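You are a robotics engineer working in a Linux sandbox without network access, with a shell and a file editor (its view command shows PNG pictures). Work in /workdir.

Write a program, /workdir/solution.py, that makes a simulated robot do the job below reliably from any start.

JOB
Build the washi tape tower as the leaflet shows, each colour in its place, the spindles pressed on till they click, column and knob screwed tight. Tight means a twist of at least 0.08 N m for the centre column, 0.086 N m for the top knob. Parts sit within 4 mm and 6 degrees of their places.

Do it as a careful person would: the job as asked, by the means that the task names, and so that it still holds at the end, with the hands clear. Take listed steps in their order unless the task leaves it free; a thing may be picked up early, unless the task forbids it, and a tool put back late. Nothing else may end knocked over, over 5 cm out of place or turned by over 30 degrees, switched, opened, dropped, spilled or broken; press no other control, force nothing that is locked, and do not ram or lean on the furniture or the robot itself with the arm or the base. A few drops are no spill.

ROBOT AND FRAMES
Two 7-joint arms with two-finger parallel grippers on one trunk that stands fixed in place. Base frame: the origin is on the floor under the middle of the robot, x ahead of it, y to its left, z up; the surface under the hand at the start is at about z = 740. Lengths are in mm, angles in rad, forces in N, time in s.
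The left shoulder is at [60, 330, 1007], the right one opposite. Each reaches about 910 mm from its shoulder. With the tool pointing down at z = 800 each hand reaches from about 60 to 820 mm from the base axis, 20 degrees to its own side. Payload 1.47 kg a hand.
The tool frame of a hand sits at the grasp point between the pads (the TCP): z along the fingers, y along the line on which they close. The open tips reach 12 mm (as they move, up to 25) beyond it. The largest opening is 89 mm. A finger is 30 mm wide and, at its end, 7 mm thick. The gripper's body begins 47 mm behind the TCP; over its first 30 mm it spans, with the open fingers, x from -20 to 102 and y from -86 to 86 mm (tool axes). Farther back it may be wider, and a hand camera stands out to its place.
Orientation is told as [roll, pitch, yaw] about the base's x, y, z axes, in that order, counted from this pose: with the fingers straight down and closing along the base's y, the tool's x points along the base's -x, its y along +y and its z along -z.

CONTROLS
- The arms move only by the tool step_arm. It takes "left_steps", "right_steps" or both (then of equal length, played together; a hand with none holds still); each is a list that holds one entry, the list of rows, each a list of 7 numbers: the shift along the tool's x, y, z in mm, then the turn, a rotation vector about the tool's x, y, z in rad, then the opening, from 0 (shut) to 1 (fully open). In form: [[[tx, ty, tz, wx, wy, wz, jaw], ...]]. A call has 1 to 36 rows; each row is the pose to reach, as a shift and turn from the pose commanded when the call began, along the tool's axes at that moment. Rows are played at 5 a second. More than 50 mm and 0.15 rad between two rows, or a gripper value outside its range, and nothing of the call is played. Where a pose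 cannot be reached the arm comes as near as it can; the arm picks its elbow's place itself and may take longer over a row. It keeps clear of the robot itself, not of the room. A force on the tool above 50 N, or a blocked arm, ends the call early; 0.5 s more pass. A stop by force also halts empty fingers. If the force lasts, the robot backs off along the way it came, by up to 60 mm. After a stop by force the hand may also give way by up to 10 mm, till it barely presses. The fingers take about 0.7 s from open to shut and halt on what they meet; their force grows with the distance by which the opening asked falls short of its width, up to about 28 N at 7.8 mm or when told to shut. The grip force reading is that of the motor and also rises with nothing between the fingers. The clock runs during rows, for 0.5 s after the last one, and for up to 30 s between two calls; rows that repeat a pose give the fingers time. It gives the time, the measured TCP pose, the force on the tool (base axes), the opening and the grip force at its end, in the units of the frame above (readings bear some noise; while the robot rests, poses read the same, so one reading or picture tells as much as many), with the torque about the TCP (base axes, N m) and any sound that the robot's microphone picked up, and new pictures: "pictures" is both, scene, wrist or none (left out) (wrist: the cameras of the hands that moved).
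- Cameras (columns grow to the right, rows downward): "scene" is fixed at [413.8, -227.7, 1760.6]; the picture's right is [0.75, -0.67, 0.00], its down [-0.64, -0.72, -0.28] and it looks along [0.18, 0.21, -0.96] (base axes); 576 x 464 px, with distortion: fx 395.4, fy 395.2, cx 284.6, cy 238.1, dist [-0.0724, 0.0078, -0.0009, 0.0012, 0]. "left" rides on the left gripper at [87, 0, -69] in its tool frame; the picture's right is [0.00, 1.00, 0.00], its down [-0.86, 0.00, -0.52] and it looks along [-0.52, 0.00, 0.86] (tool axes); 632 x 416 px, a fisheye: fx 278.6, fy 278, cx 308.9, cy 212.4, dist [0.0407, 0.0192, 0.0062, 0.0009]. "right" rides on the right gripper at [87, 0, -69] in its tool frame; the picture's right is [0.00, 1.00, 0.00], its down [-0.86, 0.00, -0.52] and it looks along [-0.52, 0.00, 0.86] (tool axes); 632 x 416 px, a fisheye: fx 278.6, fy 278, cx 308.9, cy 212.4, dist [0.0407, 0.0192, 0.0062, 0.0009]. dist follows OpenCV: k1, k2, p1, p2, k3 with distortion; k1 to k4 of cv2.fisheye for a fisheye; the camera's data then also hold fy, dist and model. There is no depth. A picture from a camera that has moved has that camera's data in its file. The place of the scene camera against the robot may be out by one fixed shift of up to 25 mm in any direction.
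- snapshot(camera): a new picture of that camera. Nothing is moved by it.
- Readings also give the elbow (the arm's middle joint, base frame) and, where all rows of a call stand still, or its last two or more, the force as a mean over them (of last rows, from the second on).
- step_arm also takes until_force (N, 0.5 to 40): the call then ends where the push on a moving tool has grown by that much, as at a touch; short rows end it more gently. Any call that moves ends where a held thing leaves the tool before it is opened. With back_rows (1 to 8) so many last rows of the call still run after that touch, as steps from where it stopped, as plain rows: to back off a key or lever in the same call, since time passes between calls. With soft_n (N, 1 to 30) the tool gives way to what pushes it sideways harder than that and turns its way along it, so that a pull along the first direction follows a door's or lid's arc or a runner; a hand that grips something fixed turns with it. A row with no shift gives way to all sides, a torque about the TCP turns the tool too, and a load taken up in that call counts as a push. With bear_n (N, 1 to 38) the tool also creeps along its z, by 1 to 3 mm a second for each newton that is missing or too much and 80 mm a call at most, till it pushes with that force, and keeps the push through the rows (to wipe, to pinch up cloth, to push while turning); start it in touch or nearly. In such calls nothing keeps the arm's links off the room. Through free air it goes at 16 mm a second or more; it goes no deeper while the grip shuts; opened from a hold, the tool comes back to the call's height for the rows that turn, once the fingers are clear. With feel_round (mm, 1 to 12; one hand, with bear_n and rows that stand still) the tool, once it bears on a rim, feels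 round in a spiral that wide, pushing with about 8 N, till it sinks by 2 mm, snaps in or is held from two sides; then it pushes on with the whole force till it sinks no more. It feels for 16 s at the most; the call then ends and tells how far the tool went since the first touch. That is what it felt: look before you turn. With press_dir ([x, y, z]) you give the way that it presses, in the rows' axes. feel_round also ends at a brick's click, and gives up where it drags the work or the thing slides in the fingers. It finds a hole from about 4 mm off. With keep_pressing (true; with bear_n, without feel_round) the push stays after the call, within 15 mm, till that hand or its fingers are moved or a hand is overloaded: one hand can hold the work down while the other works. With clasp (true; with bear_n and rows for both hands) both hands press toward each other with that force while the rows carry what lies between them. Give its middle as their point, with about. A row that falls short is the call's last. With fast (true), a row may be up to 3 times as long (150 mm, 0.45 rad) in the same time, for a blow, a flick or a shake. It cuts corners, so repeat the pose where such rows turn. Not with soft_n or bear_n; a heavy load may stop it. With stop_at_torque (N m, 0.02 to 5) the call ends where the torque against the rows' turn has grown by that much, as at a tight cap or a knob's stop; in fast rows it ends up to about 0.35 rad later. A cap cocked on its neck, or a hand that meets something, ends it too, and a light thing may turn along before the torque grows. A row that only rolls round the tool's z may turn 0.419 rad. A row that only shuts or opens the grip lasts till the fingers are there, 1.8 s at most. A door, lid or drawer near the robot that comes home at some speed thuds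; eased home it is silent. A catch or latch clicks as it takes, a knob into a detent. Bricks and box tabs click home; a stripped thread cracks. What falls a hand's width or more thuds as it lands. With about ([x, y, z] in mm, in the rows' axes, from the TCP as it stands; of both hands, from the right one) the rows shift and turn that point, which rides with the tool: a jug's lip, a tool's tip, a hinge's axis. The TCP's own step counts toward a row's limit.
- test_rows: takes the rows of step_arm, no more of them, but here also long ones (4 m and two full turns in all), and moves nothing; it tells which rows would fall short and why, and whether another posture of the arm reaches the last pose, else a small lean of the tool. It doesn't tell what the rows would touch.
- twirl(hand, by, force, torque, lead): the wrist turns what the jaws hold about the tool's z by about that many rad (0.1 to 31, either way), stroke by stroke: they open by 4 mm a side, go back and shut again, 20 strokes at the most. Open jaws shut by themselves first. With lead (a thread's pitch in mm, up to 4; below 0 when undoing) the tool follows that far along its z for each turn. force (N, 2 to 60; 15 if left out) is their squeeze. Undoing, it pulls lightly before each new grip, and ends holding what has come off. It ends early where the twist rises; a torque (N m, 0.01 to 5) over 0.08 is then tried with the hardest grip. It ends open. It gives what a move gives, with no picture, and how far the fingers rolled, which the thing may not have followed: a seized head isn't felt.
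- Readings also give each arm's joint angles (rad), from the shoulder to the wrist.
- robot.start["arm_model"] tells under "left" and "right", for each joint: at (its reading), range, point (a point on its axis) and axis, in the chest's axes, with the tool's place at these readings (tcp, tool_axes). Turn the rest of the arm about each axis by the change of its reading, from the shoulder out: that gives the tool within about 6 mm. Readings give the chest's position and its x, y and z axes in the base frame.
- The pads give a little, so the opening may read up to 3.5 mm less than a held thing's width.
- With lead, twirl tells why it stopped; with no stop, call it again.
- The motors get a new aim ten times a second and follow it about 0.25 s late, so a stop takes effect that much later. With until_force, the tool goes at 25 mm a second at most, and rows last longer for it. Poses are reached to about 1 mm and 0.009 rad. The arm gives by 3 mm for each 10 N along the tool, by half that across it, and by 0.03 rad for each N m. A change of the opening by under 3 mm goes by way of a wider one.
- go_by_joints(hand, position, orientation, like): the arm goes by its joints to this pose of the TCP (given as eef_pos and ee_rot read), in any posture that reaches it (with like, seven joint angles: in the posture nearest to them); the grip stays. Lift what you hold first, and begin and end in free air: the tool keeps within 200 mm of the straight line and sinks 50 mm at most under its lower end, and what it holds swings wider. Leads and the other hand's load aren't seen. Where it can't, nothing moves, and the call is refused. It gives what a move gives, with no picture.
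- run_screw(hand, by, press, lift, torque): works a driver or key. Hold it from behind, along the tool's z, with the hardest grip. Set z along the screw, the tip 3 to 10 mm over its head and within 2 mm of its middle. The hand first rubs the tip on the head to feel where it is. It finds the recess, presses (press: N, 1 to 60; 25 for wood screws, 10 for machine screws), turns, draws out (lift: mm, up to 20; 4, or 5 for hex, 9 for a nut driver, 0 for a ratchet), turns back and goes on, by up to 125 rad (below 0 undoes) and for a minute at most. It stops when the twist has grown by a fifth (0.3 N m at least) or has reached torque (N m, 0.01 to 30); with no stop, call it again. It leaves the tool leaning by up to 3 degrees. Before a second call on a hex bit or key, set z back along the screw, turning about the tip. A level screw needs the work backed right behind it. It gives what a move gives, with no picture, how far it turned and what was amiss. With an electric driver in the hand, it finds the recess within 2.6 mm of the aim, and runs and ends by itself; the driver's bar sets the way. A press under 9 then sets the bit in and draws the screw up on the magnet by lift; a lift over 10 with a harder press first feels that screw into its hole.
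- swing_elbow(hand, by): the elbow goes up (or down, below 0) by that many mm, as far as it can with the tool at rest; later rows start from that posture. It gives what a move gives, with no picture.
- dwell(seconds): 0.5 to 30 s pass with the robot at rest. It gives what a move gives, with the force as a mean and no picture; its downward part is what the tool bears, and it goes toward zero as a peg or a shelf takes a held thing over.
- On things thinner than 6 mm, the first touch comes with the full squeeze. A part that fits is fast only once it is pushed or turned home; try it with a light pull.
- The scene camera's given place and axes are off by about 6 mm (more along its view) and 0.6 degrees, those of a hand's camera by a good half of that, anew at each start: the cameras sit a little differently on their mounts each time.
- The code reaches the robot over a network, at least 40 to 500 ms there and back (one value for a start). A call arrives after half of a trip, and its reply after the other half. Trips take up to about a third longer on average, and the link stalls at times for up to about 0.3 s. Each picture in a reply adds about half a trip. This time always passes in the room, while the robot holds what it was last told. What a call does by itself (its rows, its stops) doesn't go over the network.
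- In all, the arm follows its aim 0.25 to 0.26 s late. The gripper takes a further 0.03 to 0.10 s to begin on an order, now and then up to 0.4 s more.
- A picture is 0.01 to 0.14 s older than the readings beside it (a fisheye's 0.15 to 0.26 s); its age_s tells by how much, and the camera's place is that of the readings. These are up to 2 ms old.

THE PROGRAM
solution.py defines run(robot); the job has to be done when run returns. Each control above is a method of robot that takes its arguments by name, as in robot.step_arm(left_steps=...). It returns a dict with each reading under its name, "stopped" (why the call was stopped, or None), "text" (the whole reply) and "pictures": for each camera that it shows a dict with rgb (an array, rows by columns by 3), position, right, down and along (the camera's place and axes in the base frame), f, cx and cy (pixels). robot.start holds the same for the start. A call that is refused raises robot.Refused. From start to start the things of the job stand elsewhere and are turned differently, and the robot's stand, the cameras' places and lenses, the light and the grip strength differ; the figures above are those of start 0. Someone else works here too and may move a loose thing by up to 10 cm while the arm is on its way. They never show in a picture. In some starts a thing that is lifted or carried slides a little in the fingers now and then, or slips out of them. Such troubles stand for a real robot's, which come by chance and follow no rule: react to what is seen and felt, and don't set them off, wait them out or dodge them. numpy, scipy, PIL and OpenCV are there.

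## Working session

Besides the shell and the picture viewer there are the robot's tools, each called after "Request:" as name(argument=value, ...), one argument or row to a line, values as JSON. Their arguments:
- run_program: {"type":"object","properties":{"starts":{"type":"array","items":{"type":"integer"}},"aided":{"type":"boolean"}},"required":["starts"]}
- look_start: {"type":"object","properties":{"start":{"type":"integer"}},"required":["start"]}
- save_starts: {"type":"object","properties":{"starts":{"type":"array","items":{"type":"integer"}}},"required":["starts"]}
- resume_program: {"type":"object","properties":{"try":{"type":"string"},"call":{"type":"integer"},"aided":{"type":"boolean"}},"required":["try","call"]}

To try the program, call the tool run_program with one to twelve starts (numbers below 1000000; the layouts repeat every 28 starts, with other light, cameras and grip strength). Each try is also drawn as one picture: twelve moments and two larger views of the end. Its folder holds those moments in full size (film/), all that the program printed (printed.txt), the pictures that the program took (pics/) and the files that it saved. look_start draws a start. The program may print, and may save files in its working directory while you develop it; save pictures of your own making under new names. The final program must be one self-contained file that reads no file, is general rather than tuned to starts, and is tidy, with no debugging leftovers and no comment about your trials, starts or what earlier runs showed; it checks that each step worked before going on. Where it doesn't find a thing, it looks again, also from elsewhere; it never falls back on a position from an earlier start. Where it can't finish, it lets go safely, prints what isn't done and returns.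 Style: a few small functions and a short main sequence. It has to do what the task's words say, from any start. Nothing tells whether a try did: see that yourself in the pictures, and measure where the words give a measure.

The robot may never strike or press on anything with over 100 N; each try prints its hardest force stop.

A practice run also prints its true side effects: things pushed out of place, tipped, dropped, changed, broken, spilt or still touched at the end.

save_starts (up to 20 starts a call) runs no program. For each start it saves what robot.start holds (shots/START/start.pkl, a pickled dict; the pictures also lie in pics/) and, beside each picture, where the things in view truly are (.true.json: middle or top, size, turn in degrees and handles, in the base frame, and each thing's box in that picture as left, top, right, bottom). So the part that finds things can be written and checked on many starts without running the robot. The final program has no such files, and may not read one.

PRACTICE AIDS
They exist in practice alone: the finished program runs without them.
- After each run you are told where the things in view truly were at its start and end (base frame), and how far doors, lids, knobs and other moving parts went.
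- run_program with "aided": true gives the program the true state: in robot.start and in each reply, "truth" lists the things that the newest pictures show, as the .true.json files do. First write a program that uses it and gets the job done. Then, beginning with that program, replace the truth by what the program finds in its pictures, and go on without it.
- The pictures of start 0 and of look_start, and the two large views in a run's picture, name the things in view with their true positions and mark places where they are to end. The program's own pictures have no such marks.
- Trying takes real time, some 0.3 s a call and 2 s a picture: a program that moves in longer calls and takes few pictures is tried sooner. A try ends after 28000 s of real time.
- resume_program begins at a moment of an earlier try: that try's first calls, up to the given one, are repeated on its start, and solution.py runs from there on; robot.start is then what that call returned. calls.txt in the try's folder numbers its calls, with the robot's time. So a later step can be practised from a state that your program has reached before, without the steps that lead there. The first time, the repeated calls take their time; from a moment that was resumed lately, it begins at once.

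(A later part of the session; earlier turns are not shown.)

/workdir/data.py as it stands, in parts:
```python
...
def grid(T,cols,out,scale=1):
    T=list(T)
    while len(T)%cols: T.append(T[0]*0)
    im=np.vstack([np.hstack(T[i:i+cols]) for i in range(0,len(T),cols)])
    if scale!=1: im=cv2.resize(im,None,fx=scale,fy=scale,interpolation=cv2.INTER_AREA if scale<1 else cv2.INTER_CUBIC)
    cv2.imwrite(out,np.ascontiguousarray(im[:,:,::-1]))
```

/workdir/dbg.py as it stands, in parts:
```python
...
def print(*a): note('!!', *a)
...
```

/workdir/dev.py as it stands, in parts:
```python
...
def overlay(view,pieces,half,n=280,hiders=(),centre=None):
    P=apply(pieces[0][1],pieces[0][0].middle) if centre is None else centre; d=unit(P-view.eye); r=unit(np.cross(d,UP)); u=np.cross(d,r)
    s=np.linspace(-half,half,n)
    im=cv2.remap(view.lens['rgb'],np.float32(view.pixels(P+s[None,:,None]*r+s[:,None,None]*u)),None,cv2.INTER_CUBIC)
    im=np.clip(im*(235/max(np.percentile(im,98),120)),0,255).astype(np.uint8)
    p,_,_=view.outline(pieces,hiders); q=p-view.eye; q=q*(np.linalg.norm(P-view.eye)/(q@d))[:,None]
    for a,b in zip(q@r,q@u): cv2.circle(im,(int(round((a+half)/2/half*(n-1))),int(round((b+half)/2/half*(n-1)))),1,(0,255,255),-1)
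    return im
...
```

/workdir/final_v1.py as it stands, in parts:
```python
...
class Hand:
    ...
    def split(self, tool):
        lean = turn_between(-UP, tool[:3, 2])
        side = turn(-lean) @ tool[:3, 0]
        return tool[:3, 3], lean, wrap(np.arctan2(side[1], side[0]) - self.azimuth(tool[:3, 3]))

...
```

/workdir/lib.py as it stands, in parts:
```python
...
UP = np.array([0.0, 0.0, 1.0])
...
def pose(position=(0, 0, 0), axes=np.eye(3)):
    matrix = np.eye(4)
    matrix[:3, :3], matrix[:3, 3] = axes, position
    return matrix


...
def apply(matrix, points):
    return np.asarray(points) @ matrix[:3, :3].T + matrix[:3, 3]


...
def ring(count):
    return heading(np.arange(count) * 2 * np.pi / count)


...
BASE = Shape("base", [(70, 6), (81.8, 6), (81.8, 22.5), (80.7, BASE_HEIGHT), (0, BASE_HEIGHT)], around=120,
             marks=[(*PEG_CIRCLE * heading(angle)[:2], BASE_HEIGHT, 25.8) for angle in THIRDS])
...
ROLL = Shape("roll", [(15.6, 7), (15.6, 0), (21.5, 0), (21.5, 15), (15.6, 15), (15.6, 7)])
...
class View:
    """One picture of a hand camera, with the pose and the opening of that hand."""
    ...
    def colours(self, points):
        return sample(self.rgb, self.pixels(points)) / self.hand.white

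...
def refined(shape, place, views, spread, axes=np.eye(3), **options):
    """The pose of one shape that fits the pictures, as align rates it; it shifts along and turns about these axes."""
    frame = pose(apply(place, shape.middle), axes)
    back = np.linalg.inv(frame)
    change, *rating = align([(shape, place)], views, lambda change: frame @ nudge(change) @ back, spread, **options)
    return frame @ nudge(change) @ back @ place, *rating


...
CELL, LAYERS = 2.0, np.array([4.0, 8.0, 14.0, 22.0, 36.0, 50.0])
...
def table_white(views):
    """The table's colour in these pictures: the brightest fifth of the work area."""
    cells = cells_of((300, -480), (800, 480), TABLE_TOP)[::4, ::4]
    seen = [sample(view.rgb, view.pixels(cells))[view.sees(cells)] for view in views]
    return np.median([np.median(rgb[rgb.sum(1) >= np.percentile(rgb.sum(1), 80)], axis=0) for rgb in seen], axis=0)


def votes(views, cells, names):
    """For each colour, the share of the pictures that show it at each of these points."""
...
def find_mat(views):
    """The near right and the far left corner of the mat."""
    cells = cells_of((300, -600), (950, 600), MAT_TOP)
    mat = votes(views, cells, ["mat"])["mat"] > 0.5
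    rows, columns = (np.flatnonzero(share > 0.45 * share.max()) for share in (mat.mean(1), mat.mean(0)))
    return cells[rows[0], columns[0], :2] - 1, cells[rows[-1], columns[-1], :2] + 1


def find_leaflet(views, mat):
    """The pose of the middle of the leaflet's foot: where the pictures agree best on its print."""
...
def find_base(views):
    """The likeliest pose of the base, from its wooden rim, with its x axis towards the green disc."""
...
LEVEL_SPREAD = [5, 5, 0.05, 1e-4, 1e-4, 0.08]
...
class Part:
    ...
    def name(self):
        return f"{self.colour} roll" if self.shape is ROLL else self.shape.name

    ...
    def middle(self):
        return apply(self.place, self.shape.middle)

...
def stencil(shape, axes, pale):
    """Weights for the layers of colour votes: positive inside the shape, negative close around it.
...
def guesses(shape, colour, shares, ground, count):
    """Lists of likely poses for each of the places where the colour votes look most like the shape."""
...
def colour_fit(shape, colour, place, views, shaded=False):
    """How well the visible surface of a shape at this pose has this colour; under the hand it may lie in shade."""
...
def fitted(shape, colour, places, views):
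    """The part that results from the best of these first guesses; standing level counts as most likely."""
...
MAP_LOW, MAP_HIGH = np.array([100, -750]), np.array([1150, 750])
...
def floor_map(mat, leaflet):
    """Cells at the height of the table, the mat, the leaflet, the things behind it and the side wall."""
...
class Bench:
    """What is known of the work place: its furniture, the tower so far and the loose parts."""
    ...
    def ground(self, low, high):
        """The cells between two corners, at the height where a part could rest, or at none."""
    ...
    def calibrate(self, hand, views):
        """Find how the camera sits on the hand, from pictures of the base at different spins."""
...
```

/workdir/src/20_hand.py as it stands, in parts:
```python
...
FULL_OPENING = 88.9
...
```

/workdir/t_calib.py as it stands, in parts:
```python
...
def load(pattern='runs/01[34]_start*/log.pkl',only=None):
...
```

Request:
run_program(
  starts=[1009,1010,1012,1013,1014,1015,1017,1018,1029,1031,1034,1035],
)

```text
start 1009: the program ran to its end; ended at 1090 s after 423 calls; force stops 0; side effects: none; picture: runs/026_start1009/film.png
truly, at the start (base frame, mm): tower base middle [632.0, 11.0, 767.0], turned -90.0 degrees; new washi roll middle [829.0, 343.0, 747.0], turned -152.0 degrees; new washi roll middle [666.0, 135.0, 756.0], turned -159.0 degrees; new washi roll middle [560.0, 264.0, 756.0], turned 169.0 degrees; new washi roll middle [635.0, 361.0, 747.0], turned -12.0 degrees; new washi roll middle [399.0, -103.0, 747.0], turned 4.0 degrees; new washi roll middle [765.0, 25.0, 756.0], turned -51.0 degrees; new washi roll middle [389.0, 149.0, 747.0], turned -178.0 degrees; new washi roll middle [455.0, 34.0, 754.0], turned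 164.0 degrees; new washi roll middle [454.0, 225.0, 754.0], turned 155.0 degrees; three-armed crown middle [669.0, -243.0, 753.0], turned -54.0 degrees; brass collar middle [448.0, 91.0, 744.0], turned 88.0 degrees; centre column middle [779.0, -239.0, 790.0], turned -170.0 degrees; tape spindle middle [373.0, -165.0, 774.0], turned -94.0 degrees; tape spindle middle [542.0, -335.0, 774.0], turned 136.0 degrees; tape spindle middle [428.0, -146.0, 754.0], turned 89.0 degrees
truly, at the end (base frame, mm): tower base middle [632.0, 11.0, 767.0], turned -90.0 degrees; new washi roll middle [658.0, 54.0, 780.0], turned 102.0 degrees; new washi roll middle [657.0, 55.0, 795.0], turned -157.0 degrees; new washi roll middle [658.0, 55.0, 810.0], turned -152.0 degrees; new washi roll middle [581.0, 12.0, 780.0], turned -39.0 degrees; new washi roll middle [581.0, 11.0, 795.0], turned 31.0 degrees; new washi roll middle [582.0, 11.0, 810.0], turned -47.0 degrees; new washi roll middle [656.0, -33.0, 780.0], turned 163.0 degrees; new washi roll middle [657.0, -32.0, 795.0], turned 150.0 degrees; new washi roll middle [657.0, -32.0, 810.0], turned -129.0 degrees; three-armed crown middle [619.0, 12.0, 833.0], turned -90.0 degrees; brass collar middle [632.0, 12.0, 842.0], turned 70.0 degrees; centre column middle [632.0, 11.0, 814.0], turned -141.0 degrees; tape spindle middle [656.0, -32.0, 806.0], turned -144.0 degrees; tape spindle middle [582.0, 11.0, 806.0], turned 167.0 degrees; tape spindle middle [657.0, 54.0, 806.0], turned -79.0 degrees
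Trying again: the purple roll is not to be seen on its seat.
The tower is built.

start 1010: the program ran to its end; ended at 980 s after 322 calls; force stops 0; side effects: none; picture: runs/026_start1010/film.png
truly, at the start (base frame, mm): tower base middle [624.0, -86.0, 767.0], turned 2.0 degrees; new washi roll middle [765.0, -82.0, 756.0], turned 116.0 degrees; new washi roll middle [661.0, 284.0, 747.0], turned -90.0 degrees; new washi roll middle [481.0, 185.0, 756.0], turned -10.0 degrees; new washi roll middle [742.0, 240.0, 756.0], turned 76.0 degrees; new washi roll middle [555.0, 327.0, 747.0], turned 56.0 degrees; new washi roll middle [641.0, 86.0, 756.0], turned 30.0 degrees; new washi roll middle [746.0, 8.0, 756.0], turned -2.0 degrees; new washi roll middle [486.0, -109.0, 756.0], turned 12.0 degrees; new washi roll middle [365.0, 63.0, 747.0], turned 154.0 degrees; three-armed crown middle [685.0, -244.0, 753.0], turned -90.0 degrees; brass collar middle [455.0, -288.0, 750.0], turned -45.0 degrees; centre column middle [535.0, -276.0, 790.0], turned 90.0 degrees; tape spindle middle [468.0, -378.0, 774.0], turned -98.0 degrees; tape spindle middle [468.0, -227.0, 782.0], turned -89.0 degrees; tape spindle middle [410.0, -106.0, 774.0], turned -150.0 degrees
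truly, at the end (base frame, mm): tower base middle [624.0, -86.0, 767.0], turned 2.0 degrees; new washi roll middle [580.0, -62.0, 780.0], turned 73.0 degrees; new washi roll middle [579.0, -64.0, 795.0], turned -77.0 degrees; new washi roll middle [580.0, -62.0, 810.0], turned -29.0 degrees; new washi roll middle [626.0, -136.0, 780.0], turned 6.0 degrees; new washi roll middle [626.0, -137.0, 795.0], turned 20.0 degrees; new washi roll middle [625.0, -136.0, 810.0], turned 72.0 degrees; new washi roll middle [666.0, -59.0, 780.0], turned -62.0 degrees; new washi roll middle [666.0, -60.0, 795.0], turned 4.0 degrees; new washi roll middle [665.0, -60.0, 810.0], turned 157.0 degrees; three-armed crown middle [613.0, -81.0, 833.0], turned -118.0 degrees; brass collar middle [624.0, -86.0, 842.0], turned -83.0 degrees; centre column middle [624.0, -86.0, 814.0], turned 110.0 degrees; tape spindle middle [579.0, -63.0, 806.0], turned -84.0 degrees; tape spindle middle [666.0, -60.0, 806.0], turned -77.0 degrees; tape spindle middle [626.0, -136.0, 806.0], turned -143.0 degrees
Trying again: the crown is not where it was.
The tower is built.

start 1012: the program ran to its end; ended at 1003 s after 380 calls; force stops 0; side effects: none; picture: runs/026_start1012/film.png
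truly, at the start (base frame, mm): tower base middle [632.0, -39.0, 767.0], turned -90.0 degrees; new washi roll middle [554.0, -165.0, 756.0], turned -24.0 degrees; new washi roll middle [615.0, 156.0, 756.0], turned 104.0 degrees; new washi roll middle [551.0, 226.0, 756.0], turned 162.0 degrees; new washi roll middle [799.0, 239.0, 752.0], turned 162.0 degrees; new washi roll middle [721.0, 227.0, 756.0], turned 147.0 degrees; new washi roll middle [732.0, 146.0, 756.0], turned 90.0 degrees; new washi roll middle [409.0, 14.0, 747.0], turned -147.0 degrees; new washi roll middle [447.0, 241.0, 753.0], turned -137.0 degrees; new washi roll middle [515.0, 95.0, 756.0], turned -38.0 degrees; three-armed crown middle [726.0, -236.0, 753.0], turned -15.0 degrees; brass collar middle [539.0, -386.0, 744.0], turned 163.0 degrees; centre column middle [417.0, -139.0, 781.0], turned -9.0 degrees; tape spindle middle [672.0, -331.0, 782.0], turned 27.0 degrees; tape spindle middle [626.0, -244.0, 782.0], turned 174.0 degrees; tape spindle middle [596.0, 85.0, 782.0], turned -133.0 degrees
truly, at the end (base frame, mm): tower base middle [632.0, -39.0, 767.0], turned -90.0 degrees; new washi roll middle [657.0, 4.0, 780.0], turned 4.0 degrees; new washi roll middle [658.0, 5.0, 795.0], turned 148.0 degrees; new washi roll middle [658.0, 4.0, 810.0], turned -157.0 degrees; new washi roll middle [582.0, -39.0, 780.0], turned 161.0 degrees; new washi roll middle [582.0, -39.0, 795.0], turned 125.0 degrees; new washi roll middle [583.0, -38.0, 810.0], turned 77.0 degrees; new washi roll middle [658.0, -82.0, 780.0], turned -82.0 degrees; new washi roll middle [657.0, -83.0, 795.0], turned -45.0 degrees; new washi roll middle [658.0, -83.0, 810.0], turned -110.0 degrees; three-armed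 crown middle [638.0, -50.0, 833.0], turned 30.0 degrees; brass collar middle [632.0, -39.0, 842.0], turned -161.0 degrees; centre column middle [632.0, -39.0, 814.0], turned -10.0 degrees; tape spindle middle [657.0, 4.0, 806.0], turned 60.0 degrees; tape spindle middle [582.0, -39.0, 806.0], turned -166.0 degrees; tape spindle middle [657.0, -83.0, 806.0], turned 174.0 degrees
The tower is built.

start 1013: the program ran to its end; ended at 1161 s after 427 calls; force stops 0; side effects: none; picture: runs/026_start1013/film.png
truly, at the start (base frame, mm): tower base middle [632.0, -139.0, 767.0], turned -90.0 degrees; new washi roll middle [500.0, 175.0, 752.0], turned -30.0 degrees; new washi roll middle [732.0, -27.0, 756.0], turned 90.0 degrees; new washi roll middle [508.0, -142.0, 756.0], turned 2.0 degrees; new washi roll middle [666.0, 115.0, 756.0], turned -76.0 degrees; new washi roll middle [309.0, 6.0, 747.0], turned -40.0 degrees; new washi roll middle [391.0, 34.0, 747.0], turned 78.0 degrees; new washi roll middle [496.0, 77.0, 756.0], turned 33.0 degrees; new washi roll middle [423.0, -58.0, 747.0], turned -138.0 degrees; new washi roll middle [821.0, 200.0, 747.0], turned -69.0 degrees; three-armed crown middle [648.0, -438.0, 753.0], turned 106.0 degrees; brass collar middle [517.0, -45.0, 753.0], turned 1.0 degrees; centre column middle [364.0, -263.0, 781.0], turned -160.0 degrees; tape spindle middle [530.0, -424.0, 782.0], turned 69.0 degrees; tape spindle middle [407.0, -353.0, 754.0], turned 92.0 degrees; tape spindle middle [414.0, -246.0, 754.0], turned -97.0 degrees
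truly, at the end (base frame, mm): tower base middle [632.0, -139.0, 767.0], turned -90.0 degrees; new washi roll middle [658.0, -96.0, 780.0], turned 105.0 degrees; new washi roll middle [658.0, -96.0, 795.0], turned 83.0 degrees; new washi roll middle [657.0, -96.0, 810.0], turned -3.0 degrees; new washi roll middle [582.0, -140.0, 780.0], turned -89.0 degrees; new washi roll middle [583.0, -138.0, 795.0], turned -71.0 degrees; new washi roll middle [582.0, -139.0, 810.0], turned 84.0 degrees; new washi roll middle [656.0, -181.0, 780.0], turned -68.0 degrees; new washi roll middle [658.0, -182.0, 795.0], turned 171.0 degrees; new washi roll middle [657.0, -182.0, 810.0], turned -95.0 degrees; three-armed crown middle [638.0, -128.0, 833.0], turned 150.0 degrees; brass collar middle [632.0, -139.0, 842.0], turned -13.0 degrees; centre column middle [632.0, -139.0, 814.0], turned -154.0 degrees; tape spindle middle [657.0, -182.0, 806.0], turned 62.0 degrees; tape spindle middle [657.0, -96.0, 806.0], turned 158.0 degrees; tape spindle middle [582.0, -139.0, 806.0], turned -76.0 degrees
Trying again: the red roll has shifted in the fingers.
Trying again: the red roll has shifted in the fingers.
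The tower is built.

start 1014: the program ran to its end; ended at 1042 s after 398 calls; force stops 0; side effects: none; picture: runs/026_start1014/film.png
truly, at the start (base frame, mm): tower base middle [632.0, 11.0, 767.0], turned -90.0 degrees; new washi roll middle [621.0, 263.0, 756.0], turned 8.0 degrees; new washi roll middle [526.0, 254.0, 756.0], turned 180.0 degrees; new washi roll middle [471.0, 167.0, 756.0], turned 52.0 degrees; new washi roll middle [851.0, 254.0, 747.0], turned -68.0 degrees; new washi roll middle [610.0, 400.0, 747.0], turned -160.0 degrees; new washi roll middle [762.0, 126.0, 756.0], turned -39.0 degrees; new washi roll middle [520.0, 371.0, 747.0], turned 85.0 degrees; new washi roll middle [446.0, -187.0, 753.0], turned -103.0 degrees; new washi roll middle [699.0, 288.0, 756.0], turned 121.0 degrees; three-armed crown middle [729.0, -237.0, 753.0], turned -166.0 degrees; brass collar middle [668.0, 165.0, 753.0], turned -56.0 degrees; centre column middle [553.0, -193.0, 790.0], turned 163.0 degrees; tape spindle middle [550.0, -355.0, 774.0], turned 128.0 degrees; tape spindle middle [412.0, -3.0, 774.0], turned 34.0 degrees; tape spindle middle [467.0, 53.0, 782.0], turned 76.0 degrees
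truly, at the end (base frame, mm): tower base middle [632.0, 11.0, 767.0], turned -90.0 degrees; new washi roll middle [656.0, 54.0, 780.0], turned -100.0 degrees; new washi roll middle [657.0, 56.0, 795.0], turned -158.0 degrees; new washi roll middle [657.0, 53.0, 810.0], turned 96.0 degrees; new washi roll middle [581.0, 12.0, 780.0], turned -71.0 degrees; new washi roll middle [583.0, 11.0, 795.0], turned 164.0 degrees; new washi roll middle [582.0, 11.0, 810.0], turned -44.0 degrees; new washi roll middle [658.0, -31.0, 780.0], turned 29.0 degrees; new washi roll middle [657.0, -33.0, 795.0], turned -149.0 degrees; new washi roll middle [656.0, -32.0, 810.0], turned 53.0 degrees; three-armed crown middle [637.0, 23.0, 833.0], turned 150.0 degrees; brass collar middle [631.0, 12.0, 842.0], turned -75.0 degrees; centre column middle [632.0, 11.0, 814.0], turned 178.0 degrees; tape spindle middle [657.0, 55.0, 806.0], turned 160.0 degrees; tape spindle middle [582.0, 12.0, 806.0], turned 28.0 degrees; tape spindle middle [657.0, -32.0, 806.0], turned 21.0 degrees
Trying again: the knob has swung in the fingers.
Trying again: the knob is not where it was.
The tower is built.

start 1015: the program ran to its end; ended at 1092 s after 355 calls; force stops 0; side effects: none; picture: runs/026_start1015/film.png
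truly, at the start (base frame, mm): tower base middle [632.0, -39.0, 767.0], turned -90.0 degrees; new washi roll middle [448.0, 179.0, 753.0], turned -99.0 degrees; new washi roll middle [356.0, 72.0, 747.0], turned -20.0 degrees; new washi roll middle [369.0, 228.0, 747.0], turned -28.0 degrees; new washi roll middle [742.0, 107.0, 756.0], turned 145.0 degrees; new washi roll middle [551.0, 143.0, 756.0], turned -8.0 degrees; new washi roll middle [880.0, 261.0, 747.0], turned -84.0 degrees; new washi roll middle [770.0, 10.0, 756.0], turned 27.0 degrees; new washi roll middle [416.0, -74.0, 747.0], turned -104.0 degrees; new washi roll middle [523.0, 270.0, 753.0], turned 162.0 degrees; three-armed crown middle [734.0, -228.0, 753.0], turned -176.0 degrees; brass collar middle [555.0, -181.0, 753.0], turned -11.0 degrees; centre column middle [600.0, -399.0, 781.0], turned -34.0 degrees; tape spindle middle [419.0, -144.0, 754.0], turned 95.0 degrees; tape spindle middle [555.0, -254.0, 782.0], turned 84.0 degrees; tape spindle middle [500.0, -68.0, 782.0], turned -112.0 degrees
truly, at the end (base frame, mm): tower base middle [632.0, -39.0, 767.0], turned -90.0 degrees; new washi roll middle [657.0, 3.0, 780.0], turned 157.0 degrees; new washi roll middle [656.0, 4.0, 795.0], turned 50.0 degrees; new washi roll middle [657.0, 4.0, 810.0], turned 2.0 degrees; new washi roll middle [582.0, -40.0, 780.0], turned 146.0 degrees; new washi roll middle [583.0, -39.0, 795.0], turned -10.0 degrees; new washi roll middle [582.0, -39.0, 810.0], turned -74.0 degrees; new washi roll middle [658.0, -82.0, 780.0], turned 112.0 degrees; new washi roll middle [658.0, -83.0, 795.0], turned -168.0 degrees; new washi roll middle [658.0, -82.0, 810.0], turned -18.0 degrees; three-armed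 crown middle [638.0, -28.0, 833.0], turned 150.0 degrees; brass collar middle [632.0, -39.0, 842.0], turned 4.0 degrees; centre column middle [632.0, -39.0, 814.0], turned -4.0 degrees; tape spindle middle [657.0, 4.0, 806.0], turned -101.0 degrees; tape spindle middle [582.0, -39.0, 806.0], turned 26.0 degrees; tape spindle middle [657.0, -82.0, 806.0], turned -177.0 degrees
The tower is built.

start 1017: the program ran to its end; ended at 1200 s after 465 calls; force stops 0; side effects: none; picture: runs/026_start1017/film.png
truly, at the start (base frame, mm): tower base middle [682.0, 11.0, 767.0], turned -90.0 degrees; new washi roll middle [739.0, 364.0, 747.0], turned -117.0 degrees; new washi roll middle [887.0, 322.0, 747.0], turned 124.0 degrees; new washi roll middle [471.0, -15.0, 747.0], turned 170.0 degrees; new washi roll middle [597.0, 371.0, 747.0], turned -37.0 degrees; new washi roll middle [485.0, 204.0, 747.0], turned -133.0 degrees; new washi roll middle [567.0, 260.0, 756.0], turned 167.0 degrees; new washi roll middle [638.0, 179.0, 756.0], turned -27.0 degrees; new washi roll middle [500.0, 76.0, 753.0], turned -7.0 degrees; new washi roll middle [707.0, 194.0, 756.0], turned 84.0 degrees; three-armed crown middle [779.0, -218.0, 753.0], turned 77.0 degrees; brass collar middle [632.0, -368.0, 744.0], turned -160.0 degrees; centre column middle [674.0, -231.0, 790.0], turned -79.0 degrees; tape spindle middle [437.0, -133.0, 774.0], turned -105.0 degrees; tape spindle middle [744.0, -103.0, 782.0], turned -27.0 degrees; tape spindle middle [520.0, -242.0, 782.0], turned 142.0 degrees
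truly, at the end (base frame, mm): tower base middle [681.0, 11.0, 767.0], turned -89.0 degrees; new washi roll middle [706.0, 54.0, 780.0], turned -62.0 degrees; new washi roll middle [706.0, 56.0, 795.0], turned 38.0 degrees; new washi roll middle [705.0, 55.0, 810.0], turned -156.0 degrees; new washi roll middle [632.0, 11.0, 780.0], turned -64.0 degrees; new washi roll middle [631.0, 11.0, 795.0], turned -153.0 degrees; new washi roll middle [631.0, 10.0, 810.0], turned 154.0 degrees; new washi roll middle [708.0, -32.0, 780.0], turned -61.0 degrees; new washi roll middle [707.0, -32.0, 795.0], turned 117.0 degrees; new washi roll middle [706.0, -33.0, 810.0], turned 60.0 degrees; three-armed crown middle [688.0, 0.0, 833.0], turned 31.0 degrees; brass collar middle [681.0, 12.0, 842.0], turned -180.0 degrees; centre column middle [681.0, 11.0, 814.0], turned -22.0 degrees; tape spindle middle [631.0, 11.0, 806.0], turned -100.0 degrees; tape spindle middle [707.0, -32.0, 806.0], turned -74.0 degrees; tape spindle middle [706.0, 55.0, 806.0], turned 158.0 degrees
Trying again: the red roll is not to be seen on its seat.
Trying again: the fingers did not get hold of the crown.
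The tower is built.

start 1018: the program ran to its end; ended at 1031 s after 356 calls; force stops 0; side effects: none; picture: runs/026_start1018/film.png
truly, at the start (base frame, mm): tower base middle [638.0, -47.0, 767.0], turned 87.0 degrees; new washi roll middle [698.0, 270.0, 747.0], turned 108.0 degrees; new washi roll middle [824.0, -22.0, 756.0], turned -18.0 degrees; new washi roll middle [758.0, 100.0, 756.0], turned -21.0 degrees; new washi roll middle [797.0, 195.0, 756.0], turned 130.0 degrees; new washi roll middle [552.0, 95.0, 756.0], turned -79.0 degrees; new washi roll middle [632.0, 164.0, 756.0], turned -48.0 degrees; new washi roll middle [491.0, -20.0, 752.0], turned 172.0 degrees; new washi roll middle [471.0, 209.0, 747.0], turned -101.0 degrees; new washi roll middle [627.0, 269.0, 747.0], turned -102.0 degrees; three-armed crown middle [783.0, -294.0, 753.0], turned 21.0 degrees; brass collar middle [618.0, 94.0, 753.0], turned 29.0 degrees; centre column middle [567.0, -437.0, 749.0], turned 178.0 degrees; tape spindle middle [412.0, -231.0, 774.0], turned -165.0 degrees; tape spindle middle [473.0, -148.0, 754.0], turned -87.0 degrees; tape spindle middle [519.0, -337.0, 782.0], turned -13.0 degrees
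truly, at the end (base frame, mm): tower base middle [638.0, -47.0, 767.0], turned 87.0 degrees; new washi roll middle [611.0, -89.0, 780.0], turned 12.0 degrees; new washi roll middle [611.0, -89.0, 795.0], turned 28.0 degrees; new washi roll middle [610.0, -89.0, 810.0], turned -84.0 degrees; new washi roll middle [688.0, -48.0, 780.0], turned 135.0 degrees; new washi roll middle [687.0, -49.0, 795.0], turned -102.0 degrees; new washi roll middle [688.0, -49.0, 810.0], turned -63.0 degrees; new washi roll middle [615.0, -4.0, 780.0], turned 101.0 degrees; new washi roll middle [615.0, -2.0, 795.0], turned -115.0 degrees; new washi roll middle [614.0, -3.0, 810.0], turned -132.0 degrees; three-armed crown middle [650.0, -48.0, 833.0], turned 87.0 degrees; brass collar middle [638.0, -46.0, 842.0], turned 12.0 degrees; centre column middle [638.0, -47.0, 814.0], turned -122.0 degrees; tape spindle middle [615.0, -3.0, 806.0], turned -95.0 degrees; tape spindle middle [611.0, -89.0, 806.0], turned -169.0 degrees; tape spindle middle [688.0, -49.0, 806.0], turned 17.0 degrees
The tower is built.

start 1029: the program ran to its end; ended at 1033 s after 385 calls; force stops 0; side effects: none; picture: runs/026_start1029/film.png
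truly, at the start (base frame, mm): tower base middle [632.0, 11.0, 767.0], turned -90.0 degrees; new washi roll middle [755.0, -76.0, 756.0], turned -14.0 degrees; new washi roll middle [741.0, 285.0, 756.0], turned 95.0 degrees; new washi roll middle [716.0, 142.0, 756.0], turned 135.0 degrees; new washi roll middle [593.0, 355.0, 747.0], turned 20.0 degrees; new washi roll middle [682.0, 382.0, 747.0], turned -19.0 degrees; new washi roll middle [772.0, 381.0, 747.0], turned -67.0 degrees; new washi roll middle [428.0, 98.0, 747.0], turned -137.0 degrees; new washi roll middle [571.0, -150.0, 756.0], turned -167.0 degrees; new washi roll middle [338.0, 155.0, 747.0], turned 83.0 degrees; three-armed crown middle [685.0, -194.0, 753.0], turned -90.0 degrees; brass collar middle [494.0, -84.0, 753.0], turned 147.0 degrees; centre column middle [834.0, -211.0, 750.0], turned 91.0 degrees; tape spindle middle [355.0, -169.0, 774.0], turned 121.0 degrees; tape spindle middle [715.0, -332.0, 754.0], turned 178.0 degrees; tape spindle middle [617.0, 125.0, 782.0], turned 172.0 degrees
truly, at the end (base frame, mm): tower base middle [631.0, 11.0, 767.0], turned -90.0 degrees; new washi roll middle [657.0, 54.0, 780.0], turned 8.0 degrees; new washi roll middle [656.0, 55.0, 795.0], turned 132.0 degrees; new washi roll middle [657.0, 55.0, 810.0], turned 176.0 degrees; new washi roll middle [582.0, 12.0, 780.0], turned -7.0 degrees; new washi roll middle [582.0, 11.0, 795.0], turned -55.0 degrees; new washi roll middle [583.0, 11.0, 810.0], turned -107.0 degrees; new washi roll middle [656.0, -32.0, 780.0], turned 163.0 degrees; new washi roll middle [655.0, -32.0, 795.0], turned 149.0 degrees; new washi roll middle [656.0, -31.0, 810.0], turned 88.0 degrees; three-armed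 crown middle [619.0, 11.0, 833.0], turned -90.0 degrees; brass collar middle [631.0, 11.0, 842.0], turned 144.0 degrees; centre column middle [631.0, 11.0, 814.0], turned 106.0 degrees; tape spindle middle [581.0, 11.0, 806.0], turned 126.0 degrees; tape spindle middle [656.0, 55.0, 806.0], turned 30.0 degrees; tape spindle middle [657.0, -32.0, 806.0], turned 156.0 degrees
The tower is built.

start 1031: the program ran to its end; ended at 1188 s after 483 calls; force stops 0; side effects: none; picture: runs/026_start1031/film.png
truly, at the start (base frame, mm): tower base middle [632.0, -39.0, 767.0], turned -90.0 degrees; new washi roll middle [605.0, 195.0, 756.0], turned -163.0 degrees; new washi roll middle [530.0, -182.0, 756.0], turned -144.0 degrees; new washi roll middle [709.0, 311.0, 747.0], turned -28.0 degrees; new washi roll middle [800.0, 214.0, 752.0], turned -179.0 degrees; new washi roll middle [322.0, 167.0, 747.0], turned 23.0 degrees; new washi roll middle [567.0, 282.0, 747.0], turned -99.0 degrees; new washi roll middle [393.0, 92.0, 747.0], turned 74.0 degrees; new washi roll middle [505.0, -280.0, 756.0], turned 120.0 degrees; new washi roll middle [510.0, -42.0, 756.0], turned -87.0 degrees; three-armed crown middle [552.0, -410.0, 744.0], turned 82.0 degrees; brass collar middle [414.0, -91.0, 744.0], turned 64.0 degrees; centre column middle [698.0, -332.0, 790.0], turned -38.0 degrees; tape spindle middle [447.0, -217.0, 774.0], turned 139.0 degrees; tape spindle middle [429.0, -38.0, 774.0], turned 144.0 degrees; tape spindle middle [419.0, -153.0, 754.0], turned 91.0 degrees
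truly, at the end (base frame, mm): tower base middle [631.0, -39.0, 767.0], turned -90.0 degrees; new washi roll middle [656.0, 3.0, 780.0], turned -94.0 degrees; new washi roll middle [655.0, 4.0, 795.0], turned -138.0 degrees; new washi roll middle [656.0, 3.0, 810.0], turned -17.0 degrees; new washi roll middle [581.0, -40.0, 780.0], turned -136.0 degrees; new washi roll middle [582.0, -39.0, 795.0], turned 29.0 degrees; new washi roll middle [580.0, -39.0, 810.0], turned -62.0 degrees; new washi roll middle [658.0, -82.0, 780.0], turned -33.0 degrees; new washi roll middle [657.0, -83.0, 795.0], turned 76.0 degrees; new washi roll middle [656.0, -81.0, 810.0], turned -135.0 degrees; three-armed crown middle [637.0, -28.0, 833.0], turned 151.0 degrees; brass collar middle [631.0, -39.0, 842.0], turned 53.0 degrees; centre column middle [631.0, -39.0, 814.0], turned -1.0 degrees; tape spindle middle [581.0, -40.0, 806.0], turned 149.0 degrees; tape spindle middle [657.0, -82.0, 806.0], turned 94.0 degrees; tape spindle middle [656.0, 4.0, 806.0], turned -130.0 degrees
Trying again: the green roll does not go home.
Trying again: the knob has swung in the fingers.
Trying again: the right hand did not get across.
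Trying again: the knob is not where it was.
The tower is built.

start 1034: the program ran to its end; ended at 1032 s after 352 calls; force stops 0; side effects: none; picture: runs/026_start1034/film.png
truly, at the start (base frame, mm): tower base middle [632.0, 11.0, 767.0], turned -90.0 degrees; new washi roll middle [381.0, 207.0, 747.0], turned 96.0 degrees; new washi roll middle [829.0, 339.0, 747.0], turned 65.0 degrees; new washi roll middle [527.0, 392.0, 747.0], turned -41.0 degrees; new washi roll middle [726.0, 237.0, 756.0], turned 110.0 degrees; new washi roll middle [563.0, 166.0, 756.0], turned 151.0 degrees; new washi roll middle [558.0, 245.0, 756.0], turned -28.0 degrees; new washi roll middle [573.0, -119.0, 756.0], turned -78.0 degrees; new washi roll middle [387.0, 143.0, 747.0], turned -97.0 degrees; new washi roll middle [641.0, 152.0, 756.0], turned 144.0 degrees; three-armed crown middle [685.0, -194.0, 753.0], turned -90.0 degrees; brass collar middle [495.0, 154.0, 753.0], turned 130.0 degrees; centre column middle [471.0, -228.0, 790.0], turned 122.0 degrees; tape spindle middle [314.0, -113.0, 774.0], turned -17.0 degrees; tape spindle middle [409.0, -222.0, 774.0], turned 140.0 degrees; tape spindle middle [776.0, -201.0, 782.0], turned 38.0 degrees
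truly, at the end (base frame, mm): tower base middle [631.0, 10.0, 767.0], turned -91.0 degrees; new washi roll middle [657.0, 52.0, 780.0], turned 33.0 degrees; new washi roll middle [657.0, 53.0, 795.0], turned -43.0 degrees; new washi roll middle [657.0, 54.0, 810.0], turned -33.0 degrees; new washi roll middle [581.0, 11.0, 780.0], turned 85.0 degrees; new washi roll middle [582.0, 9.0, 795.0], turned 153.0 degrees; new washi roll middle [583.0, 10.0, 810.0], turned -49.0 degrees; new washi roll middle [656.0, -35.0, 780.0], turned -81.0 degrees; new washi roll middle [655.0, -34.0, 795.0], turned -94.0 degrees; new washi roll middle [656.0, -34.0, 810.0], turned 130.0 degrees; three-armed crown middle [619.0, 10.0, 833.0], turned -91.0 degrees; brass collar middle [632.0, 10.0, 842.0], turned 123.0 degrees; centre column middle [631.0, 10.0, 814.0], turned 134.0 degrees; tape spindle middle [657.0, 53.0, 806.0], turned 15.0 degrees; tape spindle middle [581.0, 11.0, 806.0], turned 153.0 degrees; tape spindle middle [656.0, -34.0, 806.0], turned 106.0 degrees
Trying again: the knob has shifted in the fingers.
The tower is built.

start 1035: the program ran to its end; ended at 1536 s after 506 calls; force stops 0; side effects: none; picture: runs/026_start1035/film.png
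truly, at the start (base frame, mm): tower base middle [632.0, 11.0, 767.0], turned -90.0 degrees; new washi roll middle [368.0, 77.0, 747.0], turned -137.0 degrees; new washi roll middle [877.0, 265.0, 747.0], turned 111.0 degrees; new washi roll middle [486.0, 123.0, 756.0], turned 7.0 degrees; new washi roll middle [641.0, 238.0, 756.0], turned -116.0 degrees; new washi roll middle [570.0, 406.0, 747.0], turned -138.0 degrees; new washi roll middle [738.0, 362.0, 747.0], turned -55.0 degrees; new washi roll middle [415.0, -103.0, 747.0], turned -26.0 degrees; new washi roll middle [706.0, 146.0, 756.0], turned -159.0 degrees; new washi roll middle [444.0, 257.0, 752.0], turned 4.0 degrees; three-armed crown middle [727.0, -202.0, 753.0], turned -169.0 degrees; brass collar middle [477.0, 199.0, 753.0], turned -40.0 degrees; centre column middle [708.0, -298.0, 781.0], turned 141.0 degrees; tape spindle middle [570.0, -126.0, 782.0], turned 18.0 degrees; tape spindle middle [435.0, 32.0, 774.0], turned -18.0 degrees; tape spindle middle [759.0, 17.0, 782.0], turned 75.0 degrees
truly, at the end (base frame, mm): tower base middle [632.0, 11.0, 767.0], turned -90.0 degrees; new washi roll middle [657.0, 54.0, 780.0], turned -43.0 degrees; new washi roll middle [657.0, 54.0, 795.0], turned 49.0 degrees; new washi roll middle [657.0, 55.0, 810.0], turned 44.0 degrees; new washi roll middle [583.0, 11.0, 780.0], turned -134.0 degrees; new washi roll middle [582.0, 11.0, 795.0], turned 131.0 degrees; new washi roll middle [583.0, 12.0, 810.0], turned -95.0 degrees; new washi roll middle [658.0, -32.0, 780.0], turned -46.0 degrees; new washi roll middle [657.0, -33.0, 795.0], turned -172.0 degrees; new washi roll middle [657.0, -31.0, 810.0], turned 86.0 degrees; three-armed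 crown middle [638.0, 21.0, 833.0], turned 150.0 degrees; brass collar middle [631.0, 11.0, 842.0], turned -51.0 degrees; centre column middle [632.0, 11.0, 814.0], turned 179.0 degrees; tape spindle middle [582.0, 11.0, 806.0], turned 31.0 degrees; tape spindle middle [657.0, 54.0, 806.0], turned 39.0 degrees; tape spindle middle [657.0, -32.0, 806.0], turned 139.0 degrees
Trying again: the white roll is not to be seen.
Trying again: the white roll is not to be seen.
Trying again: the white roll is not to be seen.
Trying again: the white roll is not where it was.
Trying again: the white roll is not to be seen.
Trying again: the white roll is not where it was.
The tower is built.
```

```bash
cd /workdir
ls runs/026_start1035 runs/026_start1035/film; ls runs/026_start1035/pics | wc -l; ls runs/026_start1035/pics | head -4; cat runs/026_start1035/pics/$(ls runs/026_start1035/pics | grep json | sed -n 5p) | head -c 700; echo; grep -i twirl runs/026_start1035/calls.txt | cut -c1-260; python -c "
from PIL import Image; import glob
print([ (f.split('/')[-1],Image.open(f).size) for f in sorted(glob.glob('runs/026_start1035/film/*.png'))][-3:], Image.open('runs/026_start1035/film.png').size)"
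```

```text
runs/026_start1035:
calls.txt
film
film.png
pics
printed.txt
solution.py

runs/026_start1035/film:
00_0s.png
01_37s.png
02_65s.png
03_135s.png
04_291s.png
05_359s.png
06_502s.png
07_627s.png
08_863s.png
09_1180s.png
10_1309s.png
11_1536s.png
284
000_left.json
000_left.png
000_right.json
000_right.png
{"position": [733.8, 328.5, 1081.5], "right": [-0.0055, -1.0, -0.0041], "down": [-0.9988, 0.0052, 0.0483], "along": [-0.0483, 0.0044, -0.9988], "f": 278.6, "cx": 308.9, "cy": 212.4, "fy": 278.0, "dist": [0.0407, 0.0192, 0.0062, 0.0009], "model": "fisheye", "age_s": 0.18}
59 257.3 s twirl
60 276.4 s twirl
499 1430.1 s twirl
500 1492.7 s twirl
501 1526.5 s twirl
[('09_1180s.png', (640, 400)), ('10_1309s.png', (640, 400)), ('11_1536s.png', (640, 400))] (1280, 1000)
```

View /workdir/runs/026_start1035/film.png

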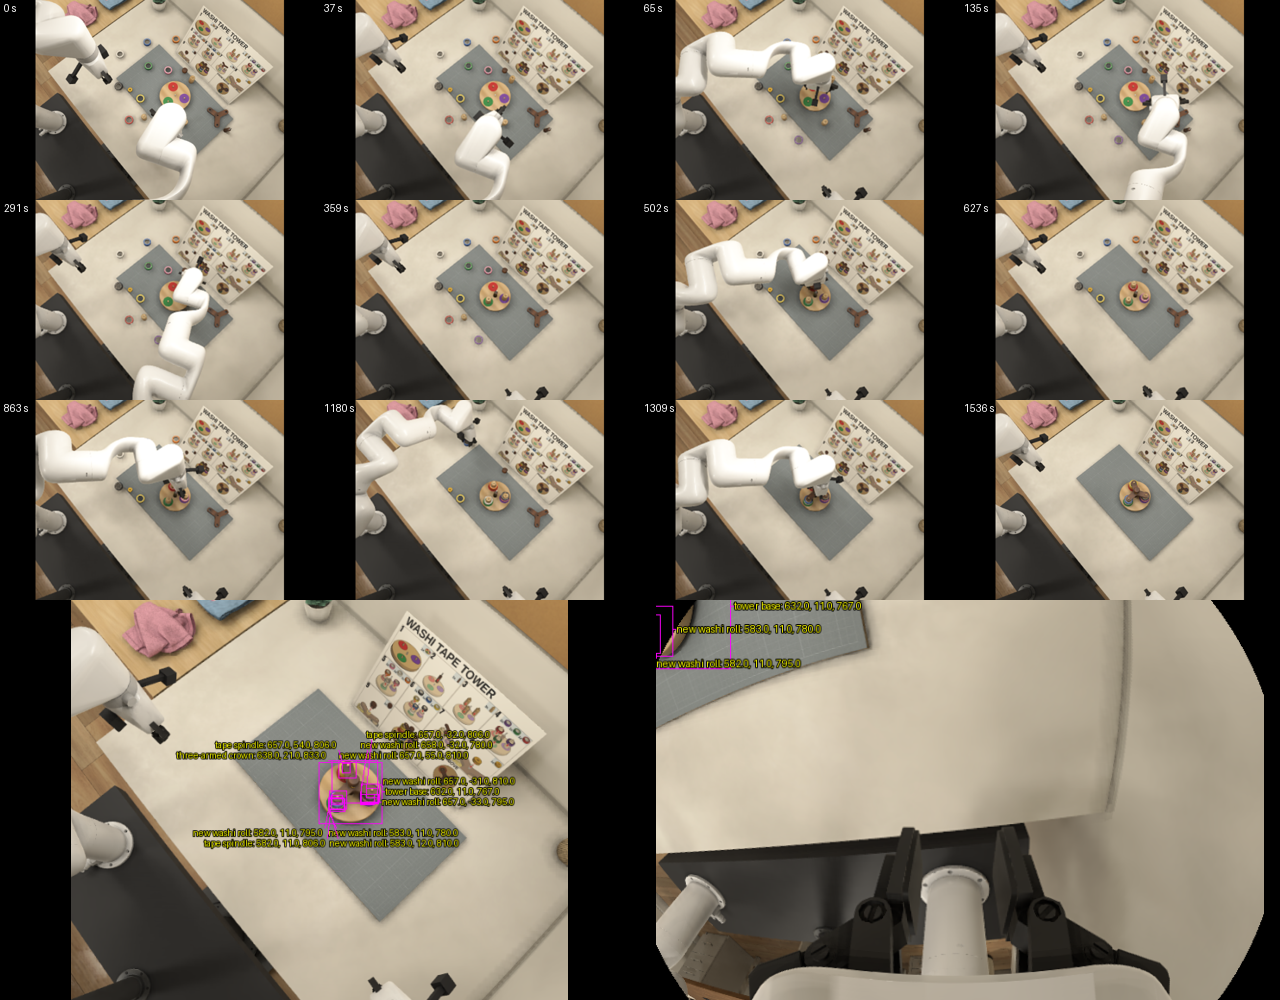

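```bash
cd /workdir && cat > picrun.py <<'E'
from replay import *
import json,os
class PicRun:
    """views of an unaided run, from its pics folder"""
    def __init__(s,name):
        s.dir=f'runs/{name}/pics/'; s.files=[f[:-4] for f in sorted(os.listdir(s.dir)) if f.endswith('.png') and not f.startswith('000')]
        st=pickle.load(open(f"shots/{int(name.split('start')[1])%28}/start.pkl",'rb'))
        s.bench=b=Bench(types.SimpleNamespace(start=st)); s.H={h.side:h for h in b.hands}; s.nominal={h.side:h.mount for h in b.hands}; s.V={}
    def view(s,i,width=FULL_OPENING):
        if i not in s.V:
            f=s.files[i]; p=json.load(open(s.dir+f+'.json')); p['rgb']=cv2.imread(s.dir+f+'.png')[...,::-1].copy(); h=s.H[f.split('_')[1]]
            h.pose=pose(p['position'],Rotation.from_matrix(np.column_stack([p[k] for k in('right','down','along')])).as_matrix())@np.linalg.inv(s.nominal[h.side]); h.width=width
            s.V[i]=View(p,h)
        return s.V[i]
    def bearings(s):
        b=s.bench; V=[s.view(i) for i in range(8)]; extra=iter([s.view(i) for i in range(8,14)])
        for h in b.hands: h.white=table_white([v for v in V if v.hand is h]); h.look=lambda *a,**k: next(extra)
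        b.base=refined(BASE,find_base(V),V,LEVEL_SPREAD,reaches=(8,6,4,3))[0]
        for h in reversed(b.hands): b.calibrate(h,[v for v in V if v.hand is h])
        b.mat=find_mat(V); s.leaflet=find_leaflet([v for v in V if v.tool[0,3]>600],b.mat); b.floor=floor_map(b.mat,s.leaflet)
        return b,V
E
cat > t_white.py <<'E'
from picrun import *
r=PicRun('026_start1035'); b,V=r.bearings(); P=np.array([570,406,740.])
ims=[]
for i0 in (0,14):
    V=[r.view(i) for i in range(i0,i0+8)]
    g=b.ground(MAP_LOW,MAP_HIGH); layers=np.nan_to_num(g,nan=740)+LAYERS[:,None,None,None]*UP; sh=votes(V,layers,['white'])['white']
    sc=sum(cv2.filter2D(a,-1,l) for a,l in zip(sh,stencil(ROLL,np.eye(3),True)) if l.any())*np.isfinite(g[...,2])
    near=np.linalg.norm(g[...,:2]-P[:2],axis=-1)<6; print('score at truth %.2f max %.2f'%(sc[near].max(),sc.max()))
    for pl in guesses(ROLL,'white',sh,g,8):
        p=fitted(ROLL,'white',pl,V); print('  ',p.middle.round(),'q%.2f'%p.quality)
    p=fitted(ROLL,'white',[pose(P)],V); print('at truth',p.middle.round(1),'q%.2f'%p.quality,'colour %.2f'%colour_fit(*p.kind,p.place,p.views),[v.colours(apply(p.place,ring(12)*19.5+15*UP)).mean(0).round(2) for v in p.views],[v.colours(P+ring(12)*40).mean(0).round(2) for v in p.views])
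    ims+=[overlay(v,[p.piece],50,220)[:,:,:] for v in p.views]
    x,y=np.argwhere(near)[0]; ims.append(cv2.resize(np.dstack([np.uint8(255*sh[2,x-25:x+30,y-25:y+30])]*3),(220,220),interpolation=0))
grid(ims,4,'view/w.png')
E
python t_white.py
```

```text
score at truth 0.13 max 0.24
   [350. 591. 752.] q0.10
   [208. 487. 755.] q0.18
   [371. 549. 747.] q0.02
   [246. 488. 762.] q0.11
   [905. 296. 747.] q0.09
   [349. 568. 763.] q0.09
   [787.   6. 761.] q0.31
   [459.   6. 770.] q0.46
at truth [570.4 407.2 747.5] q0.60 colour 0.61 [array([1.11, 1.17, 1.22], dtype=float32), array([1.02, 1.04, 1.06], dtype=float32), array([1.02, 1.04, 1.07], dtype=float32)] [array([1.1 , 1.11, 1.13], dtype=float32), array([0.98, 0.97, 0.97], dtype=float32), array([0.99, 1.  , 1.01], dtype=float32)]
score at truth 0.09 max 0.20
   [244. 311. 761.] q0.16
   [248. 390. 754.] q0.02
   [909. 298. 754.] q0.09
   [260. 360. 762.] q0.02
   [222. 309. 762.] q0.06
   [787. 274. 761.] q0.21
   [787. 253. 761.] q0.35
   [211. 457. 754.] q0.23
at truth [570.1 406.9 747.5] q0.61 colour 0.61 [array([1.11, 1.17, 1.2 ], dtype=float32), array([1.11, 1.15, 1.18], dtype=float32), array([1.01, 1.02, 1.04], dtype=float32)] [array([1.09, 1.1 , 1.1 ], dtype=float32), array([1.09, 1.09, 1.1 ], dtype=float32), array([0.72, 0.71, 0.71], dtype=float32)]
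```

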